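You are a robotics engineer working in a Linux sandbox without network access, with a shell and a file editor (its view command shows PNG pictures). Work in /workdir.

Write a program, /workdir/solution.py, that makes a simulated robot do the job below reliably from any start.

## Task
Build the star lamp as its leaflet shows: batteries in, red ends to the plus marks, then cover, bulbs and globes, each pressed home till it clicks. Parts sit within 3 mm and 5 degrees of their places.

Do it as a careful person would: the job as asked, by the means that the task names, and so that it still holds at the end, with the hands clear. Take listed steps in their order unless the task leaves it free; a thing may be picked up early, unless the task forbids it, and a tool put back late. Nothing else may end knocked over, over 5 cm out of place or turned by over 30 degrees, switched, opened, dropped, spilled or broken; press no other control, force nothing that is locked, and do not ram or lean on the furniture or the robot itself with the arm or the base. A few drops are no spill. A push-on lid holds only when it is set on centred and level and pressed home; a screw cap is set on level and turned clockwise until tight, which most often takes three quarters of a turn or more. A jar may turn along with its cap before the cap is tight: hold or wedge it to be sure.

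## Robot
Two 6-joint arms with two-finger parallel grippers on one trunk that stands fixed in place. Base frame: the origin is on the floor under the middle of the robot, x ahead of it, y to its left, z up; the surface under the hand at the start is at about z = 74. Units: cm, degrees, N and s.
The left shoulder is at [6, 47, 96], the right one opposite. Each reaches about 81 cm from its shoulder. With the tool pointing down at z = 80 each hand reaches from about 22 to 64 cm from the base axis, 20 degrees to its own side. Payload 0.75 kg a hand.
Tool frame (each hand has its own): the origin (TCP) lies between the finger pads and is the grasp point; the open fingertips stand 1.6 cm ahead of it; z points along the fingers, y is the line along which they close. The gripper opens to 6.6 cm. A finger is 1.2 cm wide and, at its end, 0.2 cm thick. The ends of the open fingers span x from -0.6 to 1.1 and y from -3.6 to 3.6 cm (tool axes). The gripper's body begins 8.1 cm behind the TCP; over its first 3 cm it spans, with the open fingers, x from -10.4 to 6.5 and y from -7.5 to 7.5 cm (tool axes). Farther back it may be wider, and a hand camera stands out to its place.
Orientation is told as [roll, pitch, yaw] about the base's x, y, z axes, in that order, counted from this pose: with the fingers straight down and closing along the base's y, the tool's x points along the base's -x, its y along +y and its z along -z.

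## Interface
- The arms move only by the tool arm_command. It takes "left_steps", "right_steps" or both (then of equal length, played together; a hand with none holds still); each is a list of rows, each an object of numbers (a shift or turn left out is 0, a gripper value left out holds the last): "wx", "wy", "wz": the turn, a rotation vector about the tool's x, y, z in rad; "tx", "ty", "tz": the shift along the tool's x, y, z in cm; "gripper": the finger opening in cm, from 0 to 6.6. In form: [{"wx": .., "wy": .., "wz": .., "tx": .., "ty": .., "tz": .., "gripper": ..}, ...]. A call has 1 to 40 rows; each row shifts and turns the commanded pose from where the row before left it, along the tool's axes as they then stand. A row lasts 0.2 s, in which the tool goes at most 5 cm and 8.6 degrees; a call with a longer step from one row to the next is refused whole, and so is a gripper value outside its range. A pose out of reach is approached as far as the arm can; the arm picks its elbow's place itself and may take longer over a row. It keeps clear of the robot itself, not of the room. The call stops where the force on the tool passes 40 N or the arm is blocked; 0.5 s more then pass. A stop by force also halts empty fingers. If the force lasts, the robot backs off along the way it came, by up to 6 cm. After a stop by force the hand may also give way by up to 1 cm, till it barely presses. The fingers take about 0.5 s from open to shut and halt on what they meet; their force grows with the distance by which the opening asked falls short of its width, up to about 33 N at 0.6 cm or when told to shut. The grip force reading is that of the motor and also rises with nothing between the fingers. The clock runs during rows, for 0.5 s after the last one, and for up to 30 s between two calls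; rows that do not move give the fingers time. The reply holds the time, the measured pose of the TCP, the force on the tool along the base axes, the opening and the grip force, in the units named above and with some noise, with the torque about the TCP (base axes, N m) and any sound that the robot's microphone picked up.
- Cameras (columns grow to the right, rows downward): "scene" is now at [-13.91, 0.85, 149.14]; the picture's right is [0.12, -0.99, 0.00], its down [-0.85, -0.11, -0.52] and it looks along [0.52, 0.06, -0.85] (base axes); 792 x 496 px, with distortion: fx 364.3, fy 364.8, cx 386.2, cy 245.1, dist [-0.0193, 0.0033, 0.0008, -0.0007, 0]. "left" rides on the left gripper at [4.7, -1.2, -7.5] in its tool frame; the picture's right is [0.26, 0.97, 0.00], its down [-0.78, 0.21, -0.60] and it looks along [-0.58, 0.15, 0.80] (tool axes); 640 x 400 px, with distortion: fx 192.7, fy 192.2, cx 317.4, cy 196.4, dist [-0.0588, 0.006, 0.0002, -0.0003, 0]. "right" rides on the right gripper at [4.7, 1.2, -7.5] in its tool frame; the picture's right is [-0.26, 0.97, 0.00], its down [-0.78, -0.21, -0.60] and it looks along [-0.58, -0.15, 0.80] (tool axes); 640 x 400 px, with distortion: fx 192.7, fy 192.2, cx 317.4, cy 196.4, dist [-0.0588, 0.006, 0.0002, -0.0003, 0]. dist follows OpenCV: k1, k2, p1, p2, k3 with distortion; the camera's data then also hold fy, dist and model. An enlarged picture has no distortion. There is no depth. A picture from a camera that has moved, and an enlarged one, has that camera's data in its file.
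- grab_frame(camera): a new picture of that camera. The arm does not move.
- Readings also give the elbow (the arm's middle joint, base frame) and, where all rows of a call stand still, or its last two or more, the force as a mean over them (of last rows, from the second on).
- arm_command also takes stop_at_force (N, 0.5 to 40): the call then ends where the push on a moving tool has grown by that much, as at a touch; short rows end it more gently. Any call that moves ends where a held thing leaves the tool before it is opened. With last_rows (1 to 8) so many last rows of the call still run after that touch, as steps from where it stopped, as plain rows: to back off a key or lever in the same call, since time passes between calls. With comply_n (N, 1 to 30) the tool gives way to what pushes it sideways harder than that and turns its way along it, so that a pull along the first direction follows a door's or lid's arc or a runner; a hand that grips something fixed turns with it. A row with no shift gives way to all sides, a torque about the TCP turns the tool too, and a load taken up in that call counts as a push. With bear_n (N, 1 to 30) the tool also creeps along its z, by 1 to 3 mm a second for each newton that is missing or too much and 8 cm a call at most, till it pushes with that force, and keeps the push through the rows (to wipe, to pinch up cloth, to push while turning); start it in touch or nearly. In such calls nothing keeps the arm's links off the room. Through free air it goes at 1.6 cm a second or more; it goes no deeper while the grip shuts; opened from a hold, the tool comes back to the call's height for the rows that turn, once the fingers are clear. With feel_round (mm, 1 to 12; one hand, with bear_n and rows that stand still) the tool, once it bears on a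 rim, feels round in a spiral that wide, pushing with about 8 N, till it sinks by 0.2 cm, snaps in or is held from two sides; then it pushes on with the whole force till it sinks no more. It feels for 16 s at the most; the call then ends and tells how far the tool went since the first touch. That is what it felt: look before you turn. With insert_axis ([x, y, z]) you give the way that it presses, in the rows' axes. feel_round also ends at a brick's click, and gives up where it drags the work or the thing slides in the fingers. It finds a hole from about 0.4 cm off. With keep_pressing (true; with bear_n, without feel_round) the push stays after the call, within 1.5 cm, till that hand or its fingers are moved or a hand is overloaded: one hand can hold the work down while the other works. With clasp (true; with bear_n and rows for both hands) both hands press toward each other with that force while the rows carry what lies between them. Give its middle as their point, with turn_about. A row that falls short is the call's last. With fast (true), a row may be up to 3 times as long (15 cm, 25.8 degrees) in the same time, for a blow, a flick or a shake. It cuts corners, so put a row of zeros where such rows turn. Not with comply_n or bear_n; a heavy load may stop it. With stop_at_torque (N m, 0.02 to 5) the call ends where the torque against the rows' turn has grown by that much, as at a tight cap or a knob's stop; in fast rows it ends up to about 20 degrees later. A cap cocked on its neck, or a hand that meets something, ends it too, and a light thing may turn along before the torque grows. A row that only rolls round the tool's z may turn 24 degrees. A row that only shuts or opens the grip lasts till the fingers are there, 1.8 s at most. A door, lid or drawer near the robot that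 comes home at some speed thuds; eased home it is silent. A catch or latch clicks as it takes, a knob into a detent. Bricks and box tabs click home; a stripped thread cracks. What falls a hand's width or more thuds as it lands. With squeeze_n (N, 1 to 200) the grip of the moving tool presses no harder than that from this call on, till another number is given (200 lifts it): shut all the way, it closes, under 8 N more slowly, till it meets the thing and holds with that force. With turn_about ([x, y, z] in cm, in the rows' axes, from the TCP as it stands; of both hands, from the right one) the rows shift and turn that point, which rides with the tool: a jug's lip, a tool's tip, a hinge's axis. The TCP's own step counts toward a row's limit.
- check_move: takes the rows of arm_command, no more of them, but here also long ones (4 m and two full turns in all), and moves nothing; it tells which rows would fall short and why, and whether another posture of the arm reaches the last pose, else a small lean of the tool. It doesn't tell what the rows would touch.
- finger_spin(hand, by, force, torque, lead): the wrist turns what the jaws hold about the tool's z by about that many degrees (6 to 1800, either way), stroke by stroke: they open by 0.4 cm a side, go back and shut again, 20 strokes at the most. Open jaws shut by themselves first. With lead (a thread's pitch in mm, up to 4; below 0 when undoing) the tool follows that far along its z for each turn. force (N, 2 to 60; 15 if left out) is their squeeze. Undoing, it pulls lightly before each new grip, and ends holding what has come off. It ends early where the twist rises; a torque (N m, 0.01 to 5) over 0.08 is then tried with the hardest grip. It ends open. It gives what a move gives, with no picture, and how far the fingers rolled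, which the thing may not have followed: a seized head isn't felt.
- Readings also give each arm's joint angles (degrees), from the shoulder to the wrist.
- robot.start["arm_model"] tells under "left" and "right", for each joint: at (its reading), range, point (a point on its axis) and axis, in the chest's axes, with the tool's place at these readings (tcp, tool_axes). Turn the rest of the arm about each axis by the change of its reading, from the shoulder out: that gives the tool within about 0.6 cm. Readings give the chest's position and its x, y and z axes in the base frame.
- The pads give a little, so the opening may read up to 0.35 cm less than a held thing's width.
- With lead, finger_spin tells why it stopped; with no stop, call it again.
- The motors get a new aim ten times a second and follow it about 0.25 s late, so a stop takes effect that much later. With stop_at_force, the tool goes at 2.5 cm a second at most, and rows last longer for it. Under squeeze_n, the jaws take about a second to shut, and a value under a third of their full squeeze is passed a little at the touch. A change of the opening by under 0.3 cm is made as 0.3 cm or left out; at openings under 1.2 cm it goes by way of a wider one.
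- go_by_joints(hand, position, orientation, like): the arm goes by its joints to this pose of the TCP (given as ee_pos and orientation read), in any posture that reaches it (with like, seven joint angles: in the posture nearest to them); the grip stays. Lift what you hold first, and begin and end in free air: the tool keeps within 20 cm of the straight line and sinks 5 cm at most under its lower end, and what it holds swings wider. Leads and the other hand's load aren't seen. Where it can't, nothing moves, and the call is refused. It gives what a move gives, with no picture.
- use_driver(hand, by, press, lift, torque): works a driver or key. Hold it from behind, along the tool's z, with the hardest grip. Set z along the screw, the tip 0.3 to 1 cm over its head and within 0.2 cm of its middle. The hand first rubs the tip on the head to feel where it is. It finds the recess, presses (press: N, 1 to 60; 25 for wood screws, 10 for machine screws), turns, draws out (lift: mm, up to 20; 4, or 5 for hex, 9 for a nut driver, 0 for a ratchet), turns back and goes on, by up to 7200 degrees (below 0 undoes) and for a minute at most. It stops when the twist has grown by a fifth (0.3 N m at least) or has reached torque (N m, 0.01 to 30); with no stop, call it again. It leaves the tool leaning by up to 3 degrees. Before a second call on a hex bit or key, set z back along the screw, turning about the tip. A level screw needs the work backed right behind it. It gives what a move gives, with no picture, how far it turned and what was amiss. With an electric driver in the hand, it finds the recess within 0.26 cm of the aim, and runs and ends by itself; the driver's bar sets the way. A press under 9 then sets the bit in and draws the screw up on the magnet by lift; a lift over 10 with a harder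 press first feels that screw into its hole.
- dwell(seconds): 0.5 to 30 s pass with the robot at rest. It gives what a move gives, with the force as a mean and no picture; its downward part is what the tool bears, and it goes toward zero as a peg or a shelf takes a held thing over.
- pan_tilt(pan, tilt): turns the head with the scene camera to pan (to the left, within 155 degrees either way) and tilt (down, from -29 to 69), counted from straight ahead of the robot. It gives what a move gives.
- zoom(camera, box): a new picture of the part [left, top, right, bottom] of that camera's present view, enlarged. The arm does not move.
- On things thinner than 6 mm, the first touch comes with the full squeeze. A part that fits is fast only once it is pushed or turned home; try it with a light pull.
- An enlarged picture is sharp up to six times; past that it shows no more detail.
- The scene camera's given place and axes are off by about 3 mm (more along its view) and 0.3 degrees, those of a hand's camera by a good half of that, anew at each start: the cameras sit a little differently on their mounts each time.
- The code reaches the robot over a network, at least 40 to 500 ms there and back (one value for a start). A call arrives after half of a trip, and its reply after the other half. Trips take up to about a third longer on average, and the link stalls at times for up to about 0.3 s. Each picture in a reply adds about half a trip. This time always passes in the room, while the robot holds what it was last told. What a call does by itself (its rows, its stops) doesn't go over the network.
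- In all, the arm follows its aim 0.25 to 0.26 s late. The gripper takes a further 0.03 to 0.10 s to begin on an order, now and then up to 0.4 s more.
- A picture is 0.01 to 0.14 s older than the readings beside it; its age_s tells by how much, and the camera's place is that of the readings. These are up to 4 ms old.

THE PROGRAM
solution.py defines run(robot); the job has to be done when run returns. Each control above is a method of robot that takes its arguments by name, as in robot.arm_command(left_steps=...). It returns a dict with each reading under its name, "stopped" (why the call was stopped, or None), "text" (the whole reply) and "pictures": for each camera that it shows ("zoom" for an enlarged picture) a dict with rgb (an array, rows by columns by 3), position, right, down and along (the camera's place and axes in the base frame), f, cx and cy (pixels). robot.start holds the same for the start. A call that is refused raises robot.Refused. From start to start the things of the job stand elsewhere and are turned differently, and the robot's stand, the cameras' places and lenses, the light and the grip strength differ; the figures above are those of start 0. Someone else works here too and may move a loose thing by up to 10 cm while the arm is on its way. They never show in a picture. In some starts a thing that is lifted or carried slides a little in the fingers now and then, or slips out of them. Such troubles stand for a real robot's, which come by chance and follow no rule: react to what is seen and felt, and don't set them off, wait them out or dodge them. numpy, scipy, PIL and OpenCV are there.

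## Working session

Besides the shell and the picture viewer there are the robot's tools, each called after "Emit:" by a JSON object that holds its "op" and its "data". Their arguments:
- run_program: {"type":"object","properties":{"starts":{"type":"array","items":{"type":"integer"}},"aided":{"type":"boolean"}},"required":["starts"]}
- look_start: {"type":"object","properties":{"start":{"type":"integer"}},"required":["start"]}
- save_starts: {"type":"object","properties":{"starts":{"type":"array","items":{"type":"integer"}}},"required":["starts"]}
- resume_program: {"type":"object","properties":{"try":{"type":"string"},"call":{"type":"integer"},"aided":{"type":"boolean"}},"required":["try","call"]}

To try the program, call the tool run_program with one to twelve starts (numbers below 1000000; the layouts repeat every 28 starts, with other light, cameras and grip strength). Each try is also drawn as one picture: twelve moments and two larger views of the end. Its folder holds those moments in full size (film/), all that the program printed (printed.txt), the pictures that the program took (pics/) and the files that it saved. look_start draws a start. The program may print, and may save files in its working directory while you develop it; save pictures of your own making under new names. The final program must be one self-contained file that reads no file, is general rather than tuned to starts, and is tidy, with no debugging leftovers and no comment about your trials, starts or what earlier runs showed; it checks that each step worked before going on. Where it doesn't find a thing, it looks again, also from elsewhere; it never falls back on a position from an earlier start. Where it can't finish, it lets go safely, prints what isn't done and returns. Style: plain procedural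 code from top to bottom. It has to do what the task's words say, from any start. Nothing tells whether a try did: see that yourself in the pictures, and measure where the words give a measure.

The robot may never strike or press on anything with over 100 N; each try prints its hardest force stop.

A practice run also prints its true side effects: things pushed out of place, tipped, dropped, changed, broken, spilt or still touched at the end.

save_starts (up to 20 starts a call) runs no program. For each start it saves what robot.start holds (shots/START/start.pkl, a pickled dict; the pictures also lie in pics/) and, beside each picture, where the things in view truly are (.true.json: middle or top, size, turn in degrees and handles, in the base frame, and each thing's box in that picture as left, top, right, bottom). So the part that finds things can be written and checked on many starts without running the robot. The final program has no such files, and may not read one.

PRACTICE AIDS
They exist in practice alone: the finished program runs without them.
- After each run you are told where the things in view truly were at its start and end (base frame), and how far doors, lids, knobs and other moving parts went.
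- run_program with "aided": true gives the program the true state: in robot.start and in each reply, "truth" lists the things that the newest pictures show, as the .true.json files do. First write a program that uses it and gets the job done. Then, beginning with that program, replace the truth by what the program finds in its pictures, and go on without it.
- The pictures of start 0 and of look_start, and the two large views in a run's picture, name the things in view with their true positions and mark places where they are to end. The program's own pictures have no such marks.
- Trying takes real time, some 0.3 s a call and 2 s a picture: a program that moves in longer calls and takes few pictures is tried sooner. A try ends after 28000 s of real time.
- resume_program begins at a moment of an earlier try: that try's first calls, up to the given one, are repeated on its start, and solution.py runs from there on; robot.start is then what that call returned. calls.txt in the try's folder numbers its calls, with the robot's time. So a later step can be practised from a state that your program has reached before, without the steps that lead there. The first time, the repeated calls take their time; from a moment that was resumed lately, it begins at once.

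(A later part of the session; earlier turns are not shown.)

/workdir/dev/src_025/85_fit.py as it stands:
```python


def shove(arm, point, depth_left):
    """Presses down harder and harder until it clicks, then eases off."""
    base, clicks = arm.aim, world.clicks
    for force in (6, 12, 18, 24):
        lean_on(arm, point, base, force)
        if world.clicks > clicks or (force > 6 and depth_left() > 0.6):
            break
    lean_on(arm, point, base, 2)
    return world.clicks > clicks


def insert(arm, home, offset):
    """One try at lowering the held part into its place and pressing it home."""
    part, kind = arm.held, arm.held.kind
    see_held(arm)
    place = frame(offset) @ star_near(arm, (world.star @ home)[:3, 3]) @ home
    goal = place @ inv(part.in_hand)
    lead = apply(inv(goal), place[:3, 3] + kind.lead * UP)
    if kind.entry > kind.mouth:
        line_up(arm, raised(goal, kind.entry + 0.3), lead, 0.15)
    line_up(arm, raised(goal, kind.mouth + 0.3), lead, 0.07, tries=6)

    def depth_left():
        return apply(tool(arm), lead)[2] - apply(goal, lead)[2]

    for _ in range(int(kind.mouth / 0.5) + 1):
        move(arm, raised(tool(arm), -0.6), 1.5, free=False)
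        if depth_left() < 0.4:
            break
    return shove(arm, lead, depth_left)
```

```bash
cd /workdir; cat dev/src/50_terrain.py dev/src/60_star.py dev/src/62_survey.py
```

```text
# ---------------------------------------------------------------- keeping clear

CELL, ORIGIN, CELLS = 0.2, np.array([0.0, -70.0]), (500, 700)
MARGINS = (0.0, 0.2, 0.4, 0.8, 1.6)
BODY = np.array([[x, y, -7.3] for x in (-3, 0, 3) for y in np.linspace(-7.5, 7.5, 9)]
                + [[x, y, z] for x in (4.8, 6.5) for y in (-3.3, -1.1, 1.1, 3.3) for z in (-7.2, -10)]
                + [[x, y, -8.3] for x in (-5, -7, -9, -10.6) for y in (-2.2, 0, 2.2)]
                + [[x, y, -12] for x in (-10.6, -3, 3) for y in ((-2.2, 2.2) if x < -3 else (-7.5, 7.5))])


def hand_points(width):
    sections = np.array([finger_section(z, width) for z in (1.6, 1.1, 0.5, -0.3, -1.2, -2.2, -3.4, -4.6, -6)])
    finger = np.hstack([sections, (sections[:, :2] + sections[:, 2:]) / 2]).reshape(-1, 3)
    return np.vstack([finger, finger * [1, -1, 1], BODY])


def surface_height(points):
    """The height of the table, the board or the star's face under these points."""
    on_board = (np.abs(apply(inv(world.board), points)[..., :2]) < BOARD[0, :2]).all(-1)
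    on_star = (apply(inv(world.star), points) @ FLANKS.T > FLANKS[0] @ CORNERS[0])
    on_star = ~(on_star[..., ::2] & on_star[..., 1::2]).any(-1)
    return world.board[2, 3] + np.where(on_star, STAR_HEIGHT, -BOARD_HEIGHT * ~on_board)


def filled_cells(corners):
    cells = np.round((np.asarray(corners)[:, :2] - ORIGIN) / CELL).astype(np.int32)[:, ::-1]
    return cv2.fillPoly(np.zeros(CELLS, np.uint8), [np.ascontiguousarray(cells)], 1) > 0


def paint(heights, corners, top):
    np.maximum(heights, np.float32(top), out=heights, where=filled_cells(corners))


def paint_solid(heights, points):
    paint(heights, cv2.convexHull(points[:, :2].astype(np.float32))[:, 0], points[:, 2].max())


def terrain(without=(), star=True):
    """Height maps of everything on the table, grown sideways by each of the margins."""
    heights = np.full(CELLS, world.board[2, 3] - BOARD_HEIGHT, np.float32)
    for solid in [BOARD, LEAFLET] + STANDS + PIPS:
        paint_solid(heights, apply(world.board, solid))
    if star:
        paint(heights, apply(world.star, CORNERS), world.star[2, 3])
        heights[filled_cells(apply(world.star, BAY))] = world.star[2, 3] - BAY_DEPTH
        for i in range(10):
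            rim = np.vstack([CORNERS[[i, i - 1]], FACE[[i, i - 1]]]) + UP * RIM_HEIGHT
            paint_solid(heights, apply(world.star, rim))
        for socket in SOCKETS:
            paint_solid(heights, apply(world.star, SOCKET + socket))
    for part in world.parts + (fitted_parts() if star else []):
        if not any(part is other for other in without):
            for solid in part.kind.solids:
                paint_solid(heights, apply(part.pose, solid))
    sizes = [2 * round(margin / CELL) + 1 for margin in MARGINS]
    return np.stack([cv2.dilate(heights, cv2.getStructuringElement(cv2.MORPH_ELLIPSE, (n, n))) for n in sizes], -1)


def headroom(maps, points):
    cells = np.clip(np.nan_to_num((points[..., :2] - ORIGIN) / CELL + 0.5).astype(int), 0, np.array(CELLS) - 1)
    return points[..., 2:] - maps[cells[..., 0], cells[..., 1]]


def clearance(maps, points):
    """About how far each point is from the nearest thing; below 0 inside it."""
    return np.minimum(headroom(maps, points), MARGINS).max(-1)


def travel(arm, goal, grip=None, pace=1.0):
    """Goes to these joint angles, with the shoulder lifting the hand just clear of what lies between."""
    points = hand_points(max(arm.width, grip or 0))
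    if arm.held:
        points = np.vstack([points, apply(arm.held.in_hand, arm.held.kind.solids[0])])
    maps, path = terrain(), np.array([arm.q] + sweep(arm, arm.q, goal, pace))
    lift, rows = np.zeros(len(path)), np.arange(len(path))
    for _ in range(4):
        poses = forward(arm, path - np.outer(lift, SHOULDER) + joint_errors(arm))
        lack = np.maximum(2.0 - headroom(maps, apply(poses, points))[..., -1].min(1), 0)
        lift += lack / np.maximum(norm(poses[:, :2, 3] - arm.shoulder[:2], axis=1), 30)
        lift = (lift - 0.025 * np.abs(rows[:, None] - rows)).max(1)
    high = path - np.outer(lift, SHOULDER)
    rise = sweep(arm, path[0], high[0], 0.5) if lift[0] > 0.02 else []
    fall = sweep(arm, high[-1], goal, 0.5) if lift[-1] > 0.002 else []
    follow(arm, rise + list(high[1:]) + fall, grip)


def park(arm):
    if not arm.parked:
        travel(arm, np.array([8, -8, 98, 0, 75, 0]) * DEG * arm.mirror)
        arm.parked = True


def use(arm):
    """Makes room for this arm."""
    for other in world.arms:
        if other is not arm:
            park(other)
    arm.parked = False


# ---------------------------------------------------------------- the star, and calibrating on it

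VIEWING = np.array([[20, 24, 98, -65, 27, -76], [17, 60, 33, -39, 95, 31],
                    [-16, 16, 106, 66, 34, -1], [-23, 43, 62, 54, 59, 123]]) * DEG


def doubt_star(shift, angle):
    world.doubt[STAR, STAR] += variances(shift, shift, 0, 0, 0, angle)


def learn(effect, spread, seen, left):
    """A Kalman step: something that the errors shift by effect, within spread, was seen off by so much, within left."""
    gain = world.doubt @ effect.T @ inv(spread)
    world.errors += gain @ seen
    world.doubt -= gain @ (spread - left) @ gain.T
    world.star, world.errors[STAR] = nudged(world.star, world.errors[STAR]), 0
    world.board[2, 3] = world.star[2, 3] - STAR_HEIGHT


def see_star(picture, needed=0.5):
    """Fits the star to a picture, and learns from it about the arm, the camera and the star's place.

    Returns the star's pose in the camera's frame, or None if it is not there.
    """
    camera, star = eye(picture), world.star
    hidden = picture.hidden + [apply(inv(camera) @ part.pose, solid) for part in fitted_parts()
                               for solid in part.kind.solids if part.kind is BULB or part.kind is GLOBE]
    picture = Record(**{**vars(picture), "hidden": hidden})
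    effect = slope(lambda x: difference(camera @ inv(eye(picture, world.errors + x)) @ nudged(star, x[STAR]), star),
                   np.zeros(len(world.errors)))
    lever = slope(lambda x: difference(nudged(camera, x) @ inv(camera) @ star, star), np.zeros(6))
    wobble = variances([0.06] * 3, [0.2 * DEG] * 3) * (1 if picture.arm else 0.03)
    spread = effect @ world.doubt @ effect.T + lever @ wobble @ lever.T
    values, axes = np.linalg.eigh(spread * np.outer(*[[1, 1, 1, 10, 10, 10]] * 2))
    strides = [axes[:, k] * np.sqrt(values[k]) / [1, 1, 1, 10, 10, 10] for k in (5, 4, 3)]
    reach = np.clip(2.5 * np.sqrt(values[5]) * picture.f / norm(star[:3, 3] - camera[:3, 3]), 8, 28)
    best = None
    for start in [None] + [stride * size for size in (1, -1, 2, -2) for stride in strides]:
        result = fit([(picture, camera)], star_edges, lambda x: nudged(star, x), 4 * spread, reach, start)
        best = result if best is None or result.count > best.count else best
        if best.share > 0.8:
            break
    if best.share < needed or best.count < 40:
        return None
    learn(effect, spread, best.x, inv(inv(best.spread) + 0.75 * inv(spread)))
    return inv(camera) @ best.pose


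def spot_star(picture):
    """The likeliest pose of the star: where a bright face lies within a dark rim of its shape."""
    height = world.star[2, 3] + RIM_HEIGHT / 2
    x, y = np.mgrid[15:90:CELL, -50:50:CELL]
    plan = colours_at(picture, pixels(picture, apply(inv(eye(picture)), np.dstack([x, y, x * 0 + height]))))
    found = []
    for angle in np.arange(-36, 36, 4) * DEG:
        bands = [cv2.fillPoly(np.zeros((131, 131), np.float32),
                              [np.round(apply(turn(2, angle), CORNERS * size)[:, 1::-1] / CELL + 65).astype(np.int32)], 1)
                 for size in (1.0, 0.93, 0.89, 0.8)]
        rim, face = bands[0] - bands[1], bands[2] - bands[3]
        match = cv2.matchTemplate(np.log(plan[..., 2] + 30), face / face.sum() - rim / rim.sum(), cv2.TM_CCORR)
        cell = np.unravel_index(np.argmax(match), match.shape)
        middle = tuple(np.add(cell, 65))
        found.append((match[cell], frame((x[middle], y[middle], world.star[2, 3])) @ turn(2, angle)))
    return max(found, key=lambda item: item[0])[1]


def find_star():
    """Looks all over the table for the star, with both arms out of the way."""
    for arm in world.arms:
        park(arm)
    for span in (110, 80):
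        spotted = spot_star(look(at=(52, 0, world.star[2, 3]), span=span))
        picture = look(at=spotted[:3, 3], span=45)
        poses = spotted @ turn(2, np.arange(5) * 72 * DEG)
        if world.filled["cover"]:
            poses = [min(poses, key=lambda pose: norm(difference(pose, world.star)[3:]))]
        best = max((fit([(picture, eye(picture))], star_edges, lambda x: nudged(pose, np.r_[x[:3], 0, 0, x[3]]),
                        variances(1, 1, 1, 0.1), 16) for pose in poses), key=lambda result: result.count)
        if best.share > 0.5:
            middle = pixels(picture, apply(inv(eye(picture)), best.pose[:3, 3]))
            world.star = frame(on_level(picture, middle, world.star[2, 3])[0], best.pose[:3, :3])
            doubt_star(1.5, 3 * DEG)
            if see_star(picture) is not None:
                return
    raise Setback("the star is not to be seen")


def find_fingers(arm):
    """Learns where the camera sits from how it sees its own fingertips."""
    picture = look(arm, tool(arm)[:3, 3] + tool(arm)[:3, 2], 11)
    result = fit([(picture, eye_in_hand(picture))], finger_edges, frame, variances([0.3] * 3), 24)
    if result.share > 0.6:
        shift = slice(arm.slot.start + 6, arm.slot.start + 9)
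        world.errors[shift] -= result.x
        world.doubt[shift, shift] = variances([0.05] * 3)


def calibrate(arm):
    """Views the star from several postures, which shows how far the joints' readings are off."""
    use(arm)
    views = 0
    for attempt, posture in enumerate(np.vstack([VIEWING, VIEWING])):
        way = world.star[:2, 3] - arm.shoulder[:2]
        travel(arm, posture * arm.mirror + np.eye(6)[0] * np.arctan2(way[1], way[0]), 4.0)
        if attempt == 0:
            find_fingers(arm)
        if see_star(hide_fingers(look(arm)), 0.6) is not None:
            views += 1
        else:
            find_star()
            use(arm)
        if views == len(VIEWING):
            arm.calibrated = True
            return
    raise Setback(f"the {arm.side} camera does not make out the star")


def wake(robot):
    world.robot, world.clicks, world.pops, world.parts = robot, 0, 0, []
    world.attempt, world.failures = None, []
    world.filled = {"battery": [], "cover": [], "bulb": [], "globe": []}
    world.board = frame((60, 0, 74 + BOARD_HEIGHT))
    world.star = raised(world.board, STAR_HEIGHT)
    own = [2.5 * DEG] * 6 + [0.2] * 3 + [0.2 * DEG] * 3
    world.errors = np.zeros(36)
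    world.doubt = variances(own, own, [0.4] * 3, [0.35 * DEG] * 3, 0, 0, 0.25, 0.05 * DEG, 0.05 * DEG, 0)
    world.arms = [Record(side=side, slot=slice(12 * i, 12 * i + 12), mirror=np.array([sign, 1, 1, sign, 1, sign]),
                         shoulder=np.add(robot.start["chest position"], robot.start["arm_model"][side]["point"][1]),
                         bias=np.zeros(6), held=None, parked=False, calibrated=False)
                  for i, (side, sign) in enumerate((("left", 1), ("right", -1)))]
    take_readings(robot.start)
    world.lenses = {name: Record(f=data["f"], cx=data["cx"], cy=data["cy"], size=data["rgb"].shape[1::-1],
                                 pose=camera_pose(data)) for name, data in robot.start["pictures"].items()}
    for arm in world.arms:
        arm.aim, arm.mount = arm.q, inv(arm.read) @ world.lenses[arm.side].pose
    robot.pan_tilt(pan=0, tilt=45)
    look()



# ---------------------------------------------------------------- finding the loose parts

def find_board(pictures):
    """Fits the board, and levels the scene camera by it."""
    views = [(picture, eye(picture)) for picture in pictures]
    under_star = frame((*world.star[:2, 3], world.board[2, 3]))
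    starts = [world.board] + [frame((x, y, 0)) @ under_star for x in (1, 5, 9, -3) for y in (0, 5, -5)]
    for start in starts:
        result = fit(views, board_edges, lambda x: nudged(start, x), variances(3, 3, 0.3, 0.01, 0.01, 0.05), 28)
        if result.share > 0.6:
            break
    else:
        raise Setback("the board is not to be seen")
    seen = inv(views[0][1]) @ result.pose
    effect = slope(lambda x: difference(nudged(result.pose, x[STAR] * np.eye(6)[2]),
                                        eye(pictures[0], world.errors + x) @ seen)[2:5], np.zeros(len(world.errors)))
    noise = variances(0.1, 0.05 * DEG, 0.05 * DEG)
    spread = effect @ world.doubt @ effect.T + noise
    learn(effect, spread, result.x[2:5], 0)
    seen = eye(pictures[0]) @ seen
    world.board = frame((*seen[:2, 3], world.board[2, 3])) @ turn(2, np.arctan2(seen[1, 0], seen[0, 0]))


def leant(kind, pose):
    """A level pose let down on what lies beneath it, which may be a step."""
    points = kind.underside @ pose[:3, :3].T
    points = points[points[:, 2] < points[:, 2].min() + (0.45 if kind is COVER else 0.01)]
    floor = surface_height(pose[:3, 3] + points) - points[:, 2]
    spots = np.vstack([np.c_[np.ones(len(points)), points[:, 1] + a, b - points[:, 0]]
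                       for a in (-0.02, 0.02) for b in (-0.02, 0.02)])
    height, *lean = linprog([1, 0, 0], -spots, -np.tile(floor, 4), bounds=[(None, None), (-0.4, 0.4), (-0.4, 0.4)]).x
    return nudged(pose, np.r_[0, 0, height - pose[2, 3], lean, 0])


def lying_at(picture, uv, kind, rest):
    """The pose of a part that rests in this way and has its mark at that pixel."""
    mark, lift = apply(rest, kind.mark), -apply(rest, kind.underside)[:, 2].min()
    for level in world.board[2, 3] + np.array([STAR_HEIGHT, 0, -BOARD_HEIGHT]):
        pose = frame(on_level(picture, uv, level + lift + mark[2])[0] - mark) @ rest
        if surface_height(pose[:3, 3] + SPOKES * 0.6).max() > level - 0.1:
            break
    if (kind is BATTERY or kind is COVER) and np.ptp(surface_height(apply(pose, kind.underside))) > 0.1:
        for _ in range(3):
            pose = leant(kind, frame(on_level(picture, uv, apply(pose, kind.mark)[2])[0] - mark) @ rest)
    return pose


def fit_part(picture, kind, pose, spread, reach, camera=None):
    """Fits a part from that pose; spread gives how far it may shift along, and turn about, the pose's outer axes."""
    return fit([(picture, eye(picture) if camera is None else camera)], kind.edges, lambda x: nudged(pose, x),
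               spread, reach)


def blot(mask, picture, solid, margin=2):
    points = apply(inv(eye(picture)), solid)
    if points[:, 2].min() > 1:
        hull = cv2.convexHull(np.clip(pixels(picture, points), -9999, 9999).astype(np.int32))
        cv2.polylines(cv2.fillPoly(mask, [hull], 0), [hull], True, 0, 2 * margin)


def spot_parts(picture, kind):
    """All the loose parts of a kind in a picture, each with how well it fits."""
    mask, found = kind.hue(channels(picture.image)).astype(np.float32), []
    walls = [np.vstack([CORNERS[[i, i - 1]] - UP * STAR_HEIGHT, CORNERS[[i, i - 1]] + UP * RIM_HEIGHT,
                        FACE[[i, i - 1]], FACE[[i, i - 1]] + UP * RIM_HEIGHT]) for i in range(10)]
    for solid in ([apply(world.board, LEAFLET), apply(world.star, BAY)] + [apply(world.star, wall) for wall in walls]
                  + [apply(part.pose, solid) for part in fitted_parts() if part.kind is kind for solid in kind.solids]):
        blot(mask, picture, solid)
    for arm in world.arms:
        if arm.held:
            blot(mask, picture, apply(tool(arm) @ arm.held.in_hand, 2 * np.vstack(arm.held.kind.solids)))
    middle = on_level(picture, np.divide(picture.size, 2), world.board[2, 3])[0]
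    scale = picture.f / norm(middle - eye(picture)[:3, 3])
    for _ in range(len(kind.seats) + 4):
        _, strength, _, uv = cv2.minMaxLoc(cv2.GaussianBlur(mask, (0, 0), kind.blur * scale))
        if strength < 0.3:
            break
        cv2.circle(mask, uv, int(1.5 * kind.blur * scale), 0, -1)
        tries = [(fit_part(picture, kind, lying_at(picture, uv, kind, rest), variances(0.5, 0.5, 0.02, 0.01, 0.01, 0.3),
                           1.2 * kind.blur * scale), rest) for rest in kind.rests]
        result, rest = max(tries, key=lambda item: item[0].share + 0.1 * item[1][2, 2])
        uv = pixels(picture, apply(inv(eye(picture)) @ result.pose, kind.mark))
        pose = lying_at(picture, uv, kind, turn(2, result.x[5]) @ rest)
        lean = 0.01 if np.allclose(pose[2, :3], rest[2, :3]) else 0.08
        result = fit_part(picture, kind, pose, variances(0.4, 0.4, 2 * lean, lean, lean, 0.15), 6)
        whole = in_view(picture, pixels(picture, apply(inv(eye(picture)) @ result.pose, np.vstack(kind.solids)))).mean()
        if result.share > 0.55 and whole > 0.6:
            found.append(Record(kind=kind, pose=result.pose, score=result.share * whole))
            for solid in kind.solids:
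                blot(mask, picture, apply(result.pose, solid))
    return found


def unseen(kind):
    held = [arm for arm in world.arms if arm.held and arm.held.kind is kind]
    return len(empty_seats(kind)) - len(loose_parts(kind)) - len(held)


def gather(pictures):
    """Adds the parts in these pictures to those that are known, up to the number that should be loose."""
    for kind in KINDS:
        found = [part for picture in pictures for part in spot_parts(picture, kind)]
        for part in sorted(found, key=lambda part: -part.score):
            if unseen(kind) > 0 and all(norm(part.pose[:3, 3] - other.pose[:3, 3]) > kind.blur + 0.6
                                        for other in loose_parts(kind)):
                world.parts.append(part)


def read_marks():
    """Turns each battery's seat so that its red end lies toward the red plus mark."""
    picture = look(at=world.star[:3, 3], span=20)
    for i, seat in enumerate(BATTERY.seats):
        marks = [apply(inv(eye(picture)) @ world.star, SPOKES * 0.15 + (seat[0, 3], y, 0)) for y in (-3.9, 3.9)]
        redness = [(channels(colours_at(picture, pixels(picture, mark))) @ REDDISH).max() for mark in marks]
        BATTERY.seats[i] = frame(seat[:3, 3]) @ turn(2, (np.argmax(redness) - 0.5) * np.pi) @ LYING


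def survey():
    """Finds the star, the board and the loose parts afresh."""
    find_star()
    tiles = [look(at=(x, y, world.board[2, 3]), span=60) for y in (-24, 24) for x in (33, 62)]
    find_board(tiles)
    world.parts = []
    gather(tiles)


def search(kind):
    """Looks farther afield, then from the hands, which see behind the star and close to the robot."""
    level = world.board[2, 3]
    survey()
    for x, y in ((45, 0), (70, 0), (30, 45), (30, -45), (65, 45), (65, -45)):
        if not loose_parts(kind):
            gather([look(at=(x, y, level), span=45)])
    for spot in (world.star[:3, 3], (24, 0, level), (24, 22, level), (24, -22, level), (62, 24, level), (62, -24, level)):
        for arm in world.arms:
            way = np.subtract(spot, arm.shoulder)
            if not loose_parts(kind) and spot[1] * arm.shoulder[1] > -500:
                lean = np.clip((norm(way[:2]) - 35) * 1.2, 0, 45) * DEG
                pose = frame(spot) @ turn(2, np.arctan2(way[1], way[0])) @ turn(1, np.pi - lean) @ frame((-4, 0, -16))
                use(arm)
                reach_over(arm, pose, OPEN)
                gather([hide_fingers(look(arm, spot, 36))])
    if not loose_parts(kind):
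        raise Setback(f"no loose {kind.name} is to be seen")
```

```bash
cd /workdir; cat dev/src/70_plan.py dev/src/80_act.py
```

```text
# ---------------------------------------------------------------- choosing how to take and to place

HOVER = 4.0
LENS = np.array([4.7, 0, -7.5])


def strain(arm, poses):
    """How awkward these tool poses are for the arm; infinite where it cannot take them."""
    q = joints_for(arm, poses)
    room = np.minimum(q - LOWEST, HIGHEST - q) / (np.array([10, 8, 16, 25, 22, 15]) * DEG)
    return np.where((room > 0).all(-1), 2 * (np.maximum(1 - room, 0) ** 2).sum(-1), np.inf)


def crowding(maps, poses, opening):
    """How badly the hand lacks room in these poses, which it reaches straight from above."""
    points = hand_points(opening)
    wanted = np.interp(points[:, 2], [-7, -1, 1.6], [1.3, 0.6, 0.4])
    lack = np.maximum(wanted - clearance(maps, apply(poses, points) + 0.3 * UP), 0).max(-1)
    return np.where(lack < 0.7, 20 * lack ** 2, np.inf)


def misgivings(poses):
    """Extra costs for tool poses like those at which something has failed."""
    return sum(2 * np.exp(-((poses - failed) ** 2 * [4, 4, 4, 0.2]).sum((-1, -2))) for failed in world.failures)


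def hand_costs(maps, poses, openings, arms):
    """The costs of tool poses (grips by spins) for each arm."""
    costs = np.full((len(arms),) + poses.shape[:2], np.inf)
    level = (poses[..., 2, 2] < -0.45) & (np.abs(poses[..., 2, 1]) < 0.3)
    for opening in set(openings):
        chosen = level & (np.array(openings) == opening)[:, None]
        reach = np.array([np.maximum(strain(arm, poses[chosen]), strain(arm, raised(poses[chosen], HOVER))) for arm in arms])
        some = np.isfinite(reach).any(0)
        reach[:, some] += crowding(maps, poses[chosen][some], opening)
        costs[:, chosen] = reach + 10 * poses[chosen][:, 2, 1] ** 2 + misgivings(poses[chosen])
    return costs


def tool_poses(kind, pose, grips):
    return pose @ kind.spins @ np.array([grip.pose for grip in grips])[:, None]


def resting_costs(maps, kind, pose):
    """The costs of taking a part from that pose or of leaving it there, by arm, grip and spin."""
    costs = hand_costs(maps, tool_poses(kind, pose, kind.grips), [grip.opening for grip in kind.grips], world.arms)
    return costs + np.array([grip.cost for grip in kind.grips])[:, None]


def seating_costs(maps, kind, seat, grips, arms):
    """The same for setting it into the star, of which the camera should see much, and from above."""
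    poses = tool_poses(kind, raised(world.star @ kind.seats[seat], 0.6 * (kind is BATTERY)), grips)
    costs = hand_costs(maps, poses, [grip.width + 0.4 for grip in grips], arms)
    steepness = -(poses[..., :3, :3] @ unit(UP - LENS))[..., 2]
    rays = unit(apply(inv(raised(poses, kind.entry + 1.5)), apply(world.star, np.vstack([CORNERS, SOCKETS]))) - LENS)
    aside, ahead = np.abs(rays[..., 1]), np.arctan2(-rays[..., 0], rays[..., 2])
    shown = ((aside < 0.8) & (ahead > -12 * DEG) & (ahead < (20 + 20 * aside) * DEG)).sum(-1)
    return (costs + 8 * np.maximum(0.8 - steepness, 0) + 0.2 * np.maximum(7 - shown, 0)
            + np.where([[grip.fits] for grip in grips], 0, np.inf))


def hardship(maps, kind, seat):
    """The cost of the easiest way into a seat."""
    return seating_costs(maps, kind, seat, kind.grips, world.arms).min()


def star_goal():
    """A place nearby, with a clear way to it, at which the star's empty seats are much easier to reach; or None."""
    def worst(star):
        world.star = star
        maps = terrain()
        return min(max(hardship(maps, kind, seat) for kind in KINDS for seat in empty_seats(kind)), 12)

    star, maps = world.star, terrain(star=False)
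    best, goal = worst(star) - 1, None
    foot = apply(star, np.linspace(CORNERS, np.roll(CORNERS, 1, 0), 12).reshape(-1, 3)) - (STAR_HEIGHT - 0.1) * UP
    for shift in turn(2, np.array([0, 25, -25, 50, -50, 80, -80]) * DEG)[:, :3, 0] * -4.4 if best > 1.2 else []:
        room = min(headroom(maps, foot + shift * share)[:, 3].min() for share in (0.3, 0.6, 1))
        on_board = np.abs(apply(inv(world.board) @ frame(shift) @ star, SOCKETS)[:, :2]) < BOARD[0, :2] - 0.5
        if room > 0 and on_board.all() and worst(frame(shift) @ star) < best:
            best, goal = worst(world.star) - 0.3, world.star
    world.star = star
    return goal


def stopovers(maps, kind):
    """Poses in which a part can rest on the table, with room round it."""
    spots = np.array([(x, y, world.board[2, 3] - BOARD_HEIGHT) for x in (30, 34, 38) for y in range(-36, 37, 4)])
    around = spots[:, None] + lathe([(0, 0.1), (2, 0.1), (3.6, 0.1)], 12)
    spots = spots[headroom(maps, around)[..., -1].min(1) > 0]
    spots = [min(spots, key=lambda spot: norm(spot[:2] - (34, y))) for y in (0, 16, -16, 30) if len(spots)]
    return [frame(spot - UP * apply(rest, kind.underside)[:, 2].min()) @ rest
            for spot in spots for rest in (kind.rests[:1] if kind is GLOBE else kind.rests)]


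def choose(kind):
    """The best next move with a loose part of that kind: into the star, or else to where it is easier to take."""
    maps = terrain()
    seating = np.array([seating_costs(maps, kind, seat, kind.grips, world.arms).min(-1) for seat in empty_seats(kind)])
    hardness = np.minimum(seating.min((1, 2)), 5)
    seating = (seating - 0.5 * hardness[:, None, None]).min(0)
    moves, parts = [], loose_parts(kind)
    takes = [resting_costs(terrain([part]), kind, part.pose) for part in parts]

    def offer(after, stopover):
        for part, costs in zip(parts, takes):
            totals = costs + after[..., None]
            arm, grip, spin = np.unravel_index(np.argmin(totals), totals.shape)
            moves.append(Record(cost=totals.min(), part=part, arm=world.arms[arm], grip=kind.grips[grip],
                                hold=kind.spins[spin] @ kind.grips[grip].pose, stopover=stopover))

    offer(seating, None)
    if min(move.cost for move in moves) > 4:
        for pose in stopovers(maps, kind):
            costs = resting_costs(maps, kind, pose).min(-1)
            offer(costs + (costs + seating).min() + 2, pose)
    return min(moves, key=lambda move: move.cost)


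# ---------------------------------------------------------------- taking and placing

TIP = np.array([0.365, 0, 1.6])


def reach_over(arm, pose, grip=None):
    goal = joints_for(arm, pose)
    if np.isnan(goal).any():
        raise Setback("the place is out of reach")
    travel(arm, goal, grip, 0.7 if arm.held else 1.0)


def grasp(arm, pose, grip):
    """Comes down on a thing from the hover above it and shuts the fingers on it."""
    move(arm, raised(pose, 2.3), 5, grip.opening)
    line_up(arm, raised(pose, 1.5), TIP, 0.3 * (grip.opening - grip.width) / 2)
    move(arm, pose, 2.5, free=False)
    height = tool(arm)[2, 3] - pose[2, 3]
    if height > 0.1:
        dip(arm, TIP, min(height, 0.4))
    set_fingers(arm, 0)
    if not grip.width - 0.5 < arm.width < grip.width + 0.25:
        raise Setback("the fingers did not get hold")


def see_held(arm):
    """Measures how the part sits in the fingers; it may have slid downward."""
    part, kind = arm.held, arm.held.kind
    size = np.ptp(np.vstack(kind.solids), axis=0).max()
    picture = hide_fingers(look(arm, apply(tool(arm), part.in_hand[:3, 3]), 3 + 1.6 * size))
    spread = variances(0.25, 0.06, 0.25, 0.02, kind.sway, 0.02)
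    tries = [fit_part(picture, kind, frame(-slid * tool(arm)[2, :3] * (1, 0, 1)) @ part.in_hand, spread, 0.03 * picture.f,
                      eye_in_hand(picture)) for slid in (0, 0.4, 0.8, -0.4)]
    seen = max(tries, key=lambda result: result.count * result.share)
    if seen.share < 0.5:
        raise Setback(f"the {kind.name} is not in the fingers as it should be")
    part.in_hand = seen.pose


def seize(arm, part, grip, hold):
    """Looks at a part from the hover above it and grasps it."""
    kind = part.kind
    use(arm)
    reach_over(arm, raised(part.pose @ hold, HOVER), OPEN)
    world.attempt = part.pose @ hold
    picture = hide_fingers(look(arm, part.pose[:3, 3], 8 + 4 * kind.blur))
    spread = variances(0.7, 0.7, 0.2, 0.7 * kind.sway, 0.7 * kind.sway, 0.15 * (kind is not GLOBE) + 0.001)
    tries = [fit_part(picture, kind, frame(shift) @ part.pose, spread, 0.05 * picture.f)
             for shift in [(0, 0, 0), *SPOKES[::2] * 0.6]]
    seen = max(tries, key=lambda result: result.count)
    if seen.share < 0.6:
        raise Setback(f"the {kind.name} is not where it was")
    grasp(arm, seen.pose @ hold, grip)
    part.width, part.in_hand = grip.width, inv(tool(arm)) @ seen.pose
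    part.in_hand[1, 3] = inv(hold)[1, 3]


def take(plan):
    arm, part = plan.arm, plan.part
    seize(arm, part, plan.grip, plan.hold)
    arm.held, world.parts = part, [other for other in world.parts if other is not part]
    move(arm, raised(tool(arm), HOVER), 5)
    see_held(arm)


def let_go(arm, width):
    lean_on(arm, TIP, 0)
    set_fingers(arm, width + 0.6)
    arm.held = None
    move(arm, raised(tool(arm), HOVER), 5)


def lay_down(arm, poses):
    """Leaves the held part in the easiest of these poses."""
    part = arm.held
    poses = np.reshape(poses, (-1, 1, 4, 4)) @ part.kind.spins
    costs = hand_costs(terrain(), poses @ inv(part.in_hand), [part.width + 0.6] * len(poses), [arm])[0]
    if not np.isfinite(costs).any():
        raise Setback(f"there is no place to lay the {part.kind.name} down")
    part.pose = poses[np.unravel_index(np.argmin(costs), costs.shape)]
    goal = part.pose @ inv(part.in_hand)
    use(arm)
    reach_over(arm, raised(goal, HOVER))
    move(arm, raised(goal, 0.9), 4)
    move(arm, raised(goal, 0.3), 2, free=False)
    dip(arm, TIP, tool(arm)[2, 3] - goal[2, 3] + 0.2)
    part.pose[:2, 3] = (tool(arm) @ part.in_hand)[:2, 3]
    world.parts.append(part)
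    let_go(arm, part.width + 0.4)


def star_near(arm, at):
    """The star's pose as this arm has to aim at it, from a wide picture and a closer one about that point."""
    found = None
    for span in (60, 24):
        picture = hide_fingers(look(arm, at, span))
        if arm.held:
            held = inv(eye_in_hand(picture)) @ arm.held.in_hand
            picture.hidden += [apply(held, solid) for solid in arm.held.kind.solids]
        seen = see_star(picture)
        found = found if seen is None else eye(picture) @ seen
    if found is None:
        raise Setback("the star is not where it was")
    return found


def slide_star(goal):
    """Slides the star over the board by a bare socket or by the cover's knob."""
    if world.filled["cover"] and world.filled["bulb"]:
        handles, grips = COVER.seats, COVER.grips
    else:
        handles, grips = [frame(socket) for socket in SOCKETS], knob_grips(0.15)
    maps, costs = terrain(), []
    for handle in handles:
        poses = tool_poses(COVER, handle, grips)
        costs.append(hand_costs(maps, world.star @ poses, [grip.opening for grip in grips], world.arms)
                     + [strain(arm, goal @ poses) for arm in world.arms] + [[grip.cost] for grip in grips])
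    if not np.isfinite(np.min(costs)):
        raise Setback("no hand reaches the star")
    handle, side, grip, spin = np.unravel_index(np.argmin(costs), np.shape(costs))
    arm, hold = world.arms[side], handles[handle] @ COVER.spins[spin] @ grips[grip].pose
    use(arm)
    reach_over(arm, raised(world.star @ hold, HOVER), OPEN)
    grasp(arm, star_near(arm, world.star[:3, 3]) @ hold, grips[grip])
    move(arm, goal @ inv(world.star) @ tool(arm), 4, free=False)
    world.star = goal
    let_go(arm, grips[grip].width + 0.4)
    find_star()
```

```bash
cd /workdir; cat dev/src/85_fit.py dev/src/90_main.py; cat dev/hooks.py; cat dev/build.sh dev/lg.sh
```

```text
# ---------------------------------------------------------------- setting parts in

def bring(arm):
    """Carries the held part over the best seat. Returns the seat and the part's pose there, in the star's frame."""
    part, kind, maps = arm.held, arm.held.kind, terrain()
    grips, seats = [Record(pose=inv(part.in_hand), width=part.width, fits=True)], empty_seats(kind)
    costs = np.array([seating_costs(maps, kind, seat, grips, [arm])[0, 0] - 0.5 * min(hardship(maps, kind, seat), 5)
                      for seat in seats])
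    if not np.isfinite(costs.min()):
        raise Setback(f"the {kind.name} cannot be set in as it is held")
    row, spin = np.unravel_index(np.argmin(costs), costs.shape)
    home = kind.seats[seats[row]] @ kind.spins[spin]
    world.attempt = world.star @ home @ inv(part.in_hand)
    use(arm)
    reach_over(arm, raised(world.attempt, kind.entry + 1.5))
    return seats[row], home


def press(arm, point):
    """Presses down harder and harder until it clicks. Tells whether it did, and stayed so."""
    clicks, pops = world.clicks, world.pops
    for force in (11, 16, 20, 24):
        lean_on(arm, point, force)
        if world.clicks - clicks > world.pops - pops:
            break
    lean_on(arm, point, 0)
    home = world.clicks - clicks > world.pops - pops
    world.pops -= min(world.clicks - clicks - home, world.pops - pops)
    return home


def insert(arm, home, offset):
    """One try at lowering the held part into its place and pressing it home."""
    part, kind = arm.held, arm.held.kind
    see_held(arm)
    place = frame(offset) @ star_near(arm, (world.star @ home)[:3, 3]) @ home
    goal = place @ inv(part.in_hand)
    lead = apply(inv(goal), place[:3, 3] + kind.lead * UP)

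    def height():
        return apply(tool(arm), lead)[2] - apply(goal, lead)[2]

    if kind.entry > kind.mouth and height() > kind.entry:
        line_up(arm, raised(goal, kind.entry + 0.2), lead, 0.2)
    way = levers(arm, lead)[:, 1] / -levers(arm, lead)[2, 1]
    line_up(arm, frame(-0.4 * way) @ raised(goal, kind.mouth), lead, 0.07, way, 6)
    doubt_star(0.25, 1.2 * DEG)
    dip(arm, lead, height() - kind.mouth + 0.45)
    if kind.mouth > height() + 0.25 > 1.25:
        move(arm, raised(goal, 0.5), 1.5, free=False)
    clicks = world.clicks
    lean_on(arm, lead, 5)
    if world.clicks > clicks or (height() < 0.5 * kind.mouth + 0.3 and press(arm, lead)):
        return True
    move(arm, raised(tool(arm), kind.mouth + 0.9 - height()), 2, free=False)
    return False


def set_in(arm):
    """Sets the held part into the star, with the aim shifted a little where it does not go in."""
    kind = arm.held.kind
    seat, home = bring(arm)
    for offset in np.vstack([np.zeros((2, 3)), 0.16 * SPOKES[[0, 5, 8, 2]]]):
        if insert(arm, home, offset):
            world.filled[kind.name].append(seat)
            let_go(arm, arm.width + 0.1)
            return
    raise Setback(f"the {kind.name} does not go in")


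# ---------------------------------------------------------------- the job

PATIENCE = 10       # setbacks in a row


def get_clear():
    """Notes what the hands still hold, opens the others and lifts them off the work."""
    for arm in world.arms:
        if not arm.parked:
            lean_on(arm, TIP, 0)
        if arm.held:
            set_fingers(arm, 0)
            if arm.width < 0.6 * arm.held.width:
                arm.held = None
        if clearance(terrain(), apply(tool(arm), hand_points(arm.width))).min() < 1.6:
            if not arm.held:
                set_fingers(arm, min(arm.width + 0.6, OPEN))
            if np.isfinite(strain(arm, raised(tool(arm), HOVER))):
                move(arm, raised(tool(arm), HOVER), 4, free=False)


def take_stock():
    """Gets the arms and the knowledge of the table ready for the next step."""
    get_clear()
    if not all(arm.calibrated for arm in world.arms):
        find_star()
        for arm in world.arms:
            if not arm.calibrated:
                calibrate(arm)
        find_star()
        read_marks()
    survey()


def advance(kind, setbacks):
    """Takes the next step with a part of that kind."""
    goal = star_goal()
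    holder = next((arm for arm in world.arms if arm.held), None)
    if holder and holder.held.kind is kind and goal is None and setbacks == 1:
        set_in(holder)
    elif holder:
        lay_down(holder, stopovers(terrain(), holder.held.kind))
    elif goal is not None:
        slide_star(goal)
    elif not loose_parts(kind):
        search(kind)
    else:
        plan = choose(kind)
        if not np.isfinite(plan.cost):
            raise Setback(f"no hand can take a {kind.name}")
        take(plan)
        if plan.stopover is None:
            set_in(plan.arm)
        else:
            lay_down(plan.arm, plan.stopover)


def finish():
    """Lays down what is still held, clears the hands away and tells what is left to do."""
    try:
        get_clear()
        for arm in world.arms:
            if arm.held:
                lay_down(arm, stopovers(terrain(), arm.held.kind))
            park(arm)
    except (Setback, world.robot.Refused) as reason:
        print(f"The hands could not be cleared away: {reason}.")
    left = [f"{len(empty_seats(kind))} x {kind.name}" for kind in KINDS if empty_seats(kind)]
    print("Not done: " + ", ".join(left) + "." if left else "The lamp is built: every part has clicked home.")


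def run(robot):
    wake(robot)
    setbacks, ready = 0, False
    while setbacks < PATIENCE and any(empty_seats(kind) for kind in KINDS):
        fitted = len(fitted_parts())
        try:
            if not ready:
                take_stock()
            ready, world.attempt = True, None
            advance(next(kind for kind in KINDS if empty_seats(kind)), setbacks)
        except (Setback, robot.Refused) as reason:
            print(f"Setback: {reason}.")
            setbacks, ready = setbacks + 1, False
            if world.attempt is not None:
                world.failures.append(world.attempt)
        if len(fitted_parts()) > fitted:
            setbacks = 0
    finish()
import pickle,time,copy
np.set_printoptions(precision=2,suppress=True,linewidth=170)
LOG=open('log.txt','w');PICS=[]
def note(*a):
    __import__('builtins').print('%5.0f'%getattr(world,'t',0),*a,file=LOG,flush=True)
_take=take_readings
def take_readings(reply):
    world.t=reply['time_s'];world.reply=reply
    for a in world.arms: a.moment=reply[a.side+'_moment']
    extra={k:v for k,v in reply.items() if 'sound' in k or 'hear' in k}
    if reply['stopped'] or extra or 'click' in reply['text'].lower(): note('!!',reply['stopped'],extra,[l for l in reply['text'].split('\n') if not l.startswith(('left_','right_','chest','head','time','left joints','right joints'))])
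    return _take(reply)
_look=look
def look(arm=None,at=None,span=None):
    z=world.robot.zoom
    def zz(**k): world.pic=z(**k);return world.pic
    real=world.robot;world.robot=Record(zoom=zz)
    try: p=_look(arm,at,span)
    finally: world.robot=real
    rgb=world.pic['pictures']['zoom']['rgb'];p.n=len(PICS);PICS.append(0)
    cv2.imwrite('p%03d.png'%p.n,rgb[...,::-1])
    pickle.dump(dict({k:v for k,v in vars(p).items() if k not in('image','arm')},side=arm and arm.side,errors=world.errors.copy(),eye=eye(p),star=world.star,board=world.board,truth=world.pic.get('truth'),t=world.t,filled=world.filled,call=real.n),open('p%03d.pkl'%p.n,'wb'))
    return p
_fit=fit
def fit(views,edges,place,spread,reach,start=None):
    r=_fit(views,edges,place,spread,reach,start);world.last=r;return r
_see_star=see_star
def see_star(picture,needed=0.5):
    t=time.process_time();r=_see_star(picture,needed);l=world.last
    note('star p%d'%picture.n,'ok' if r is not None else 'FAIL','%d %.2f'%(l.count,l.share),l.x[:3],l.x[3:]/DEG,'->',untwist(world.star)/[1,1,1,DEG,DEG,DEG],'cpu %.1f'%(time.process_time()-t))
    return r
def ori(az,tilt,roll): return turn(2,az*DEG)@turn(1,(180-tilt)*DEG)@turn(2,roll*DEG)

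class Counting:
    def __init__(s,r): s.r=r;s.start=r.start;s.n=0;s.Refused=r.Refused
    def __getattr__(s,k):
        f=getattr(s.r,k)
        def g(**a): s.n+=1;return f(**a)
        return g
class Pk(pickle.Pickler):
    def persistent_id(s,o):
        for k in KINDS:
            if o is k: return k.name
        if o is world.robot: return 'robot'
class Up(pickle.Unpickler):
    def persistent_load(s,i): return world.robot if i=='robot' else [k for k in KINDS if k.name==i][0]
def checkpoint(name,extra=None):
    note('CHECKPOINT',name,'call',world.robot.n)
    Pk(open('cp%d.pkl'%world.robot.n,'wb')).dump(({k:v for k,v in vars(world).items() if k not in('pic','last','reply')},extra))
def restore(robot,d,n):
    world.robot=Counting(robot);world.robot.n=n;w,extra=Up(open('/workdir/runs/%s/cp%d.pkl'%(d,n),'rb')).load();vars(world).update(w);return extra
_wake=wake
def wake(robot): _wake(Counting(robot))
def D(x): return np.round(x/np.array([1,1,1,DEG,DEG,DEG]),2)
def overlay(p,kind,T,name):
    im=cv2.imread('p%03d.png'%p.n);e=kind.edges(p,T);uv=pixels(p,apply(T,e[0]))
    for u in uv: cv2.circle(im,tuple(np.round(u*8).astype(int).tolist()),9,(255,0,0),-1,cv2.LINE_AA,3)
    cv2.imwrite('o%03d.png'%p.n,im)
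_fit_part=fit_part
def fit_part(picture,kind,pose,spread,reach,camera=None):
    r=_fit_part(picture,kind,pose,spread,reach,camera)
    if picture.arm and r.count>getattr(picture,'best',-1):
        picture.best=r.count;overlay(picture,kind,inv(eye(picture) if camera is None else camera)@r.pose,'')
        note(' fit p%d'%picture.n,kind.name,r.count,'%.2f'%r.share,D(r.x),*(['in hand',r.pose[:3,3],r.pose[:3,2]] if camera is not None else []))
    return r
_grasp=grasp
def grasp(arm,pose,grip):
    try: _grasp(arm,pose,grip)
    finally: note(' grasp',arm.side,'off',D(difference(tool(arm),pose)),'width',arm.width,'of',grip.width,'ff',world.reply[arm.side+'_finger_force'])
_choose=choose
def choose(kind):
    m=_choose(kind);P=m.part.pose@m.hold
    note('PLAN',kind.name,m.part.pose[:3,3],m.arm.side,'stop' if m.stopover is not None else '','call',world.robot.n,'cost %.1f pitch %d tilt %d open %.1f'%(m.cost,round(np.degrees(np.arctan2(m.grip.pose[2,0],-m.grip.pose[2,2]))),round(np.degrees(np.arccos(-P[2,2]))),m.grip.opening));return m
_send=send
def send(arm,aims,grip=None):
    _send(arm,aims,grip)
    Pk(open('cp%d.pkl'%world.robot.n,'wb')).dump(({k:v for k,v in vars(world).items() if k not in('pic','last','reply')},None))

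def torques(a):
    J=slope(lambda q:difference(forward(a,q),forward(a,a.q)),a.q);return -J.T@np.r_[a.force,100*np.array(a.moment)]
_lean=lean_on
def lean_on(arm,point,force):
    _lean(arm,point,force);st(arm,'lean %d'%force)
_dip=dip
def dip(arm,point,depth):
    st(arm,'lined');_dip(arm,point,depth);st(arm,'dip')
_insert=insert
def insert(arm,home,offset):
    world.home=home;k=arm.held.kind;n=world.robot.n
    try:
        ok=_insert(arm,home,offset);note('INSERT',k.name,ok,offset,'call',n,arm.side,'tilt %d'%np.degrees(np.arccos(-tool(arm)[2,2])))
        if ok and RESID:
            lean_on(arm,TIP,0);see_held(arm);S=star_near(arm,(world.star@home)[:3,3]);note('RESID',k.name,D(difference(tool(arm)@arm.held.in_hand,S@home)))
        return ok
    finally: world.home=world.H=None
RESID=False
_print=print
def print(*a): note('PRINT',*a,'call',world.robot.n);_print(*a)
_gather=gather
def gather(p):
    _gather(p);note('parts',[(q.kind.name[:2],q.pose[:2,3].round(1).tolist()) for q in world.parts],'unseen',[unseen(k) for k in KINDS])
_slide=slide_star
def slide_star(g):
    note('SLIDE',world.star[:2,3],g[:2,3]);_slide(g)
_lay=lay_down
def lay_down(a,p):
    q=a.held;_lay(a,p);note('LAID',q.kind.name,q.pose[:3,3])
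def st(arm,t):
    if getattr(world,'H',None) is not None and arm.held: note('   ',t,D(difference(tool(arm)@arm.held.in_hand,world.H)),arm.force,arm.width)
_move=move
def move(arm,pose,speed=6.0,grip=None,free=True):
    _move(arm,pose,speed,grip,free)
    if not free: st(arm,'down')
_star_near=star_near
def star_near(arm,at):
    S=_star_near(arm,at)
    if getattr(world,'home',None) is not None: world.H=S@world.home
    return S
#!/bin/bash
cd /workdir; cat dev/src/*.py dev/hooks.py $1 > solution.py; python -m pyflakes solution.py 2>/dev/null | grep -v redefinition; python -c "import ast;ast.parse(open('/workdir/solution.py').read())"
#!/bin/bash
# lg.sh run start from to
awk -v a=${3:-0} -v b=${4:-99999} '$1>=a && $1<=b' /workdir/runs/$(printf %03d $1)_start$2/log.txt | grep -v '^ *[0-9]* star p[0-9]* ok' | sed -E 's/ +/ /g; s/\[ /[/g; s/ \]/]/g; s/!! None .*\[.heard: ([a-z, ]*).\]/HEARD \1/; s/!! stopped.*/STOP/; s/\b0\.([0-9])/.\1/g' | cut -c1-${5:-150}
```

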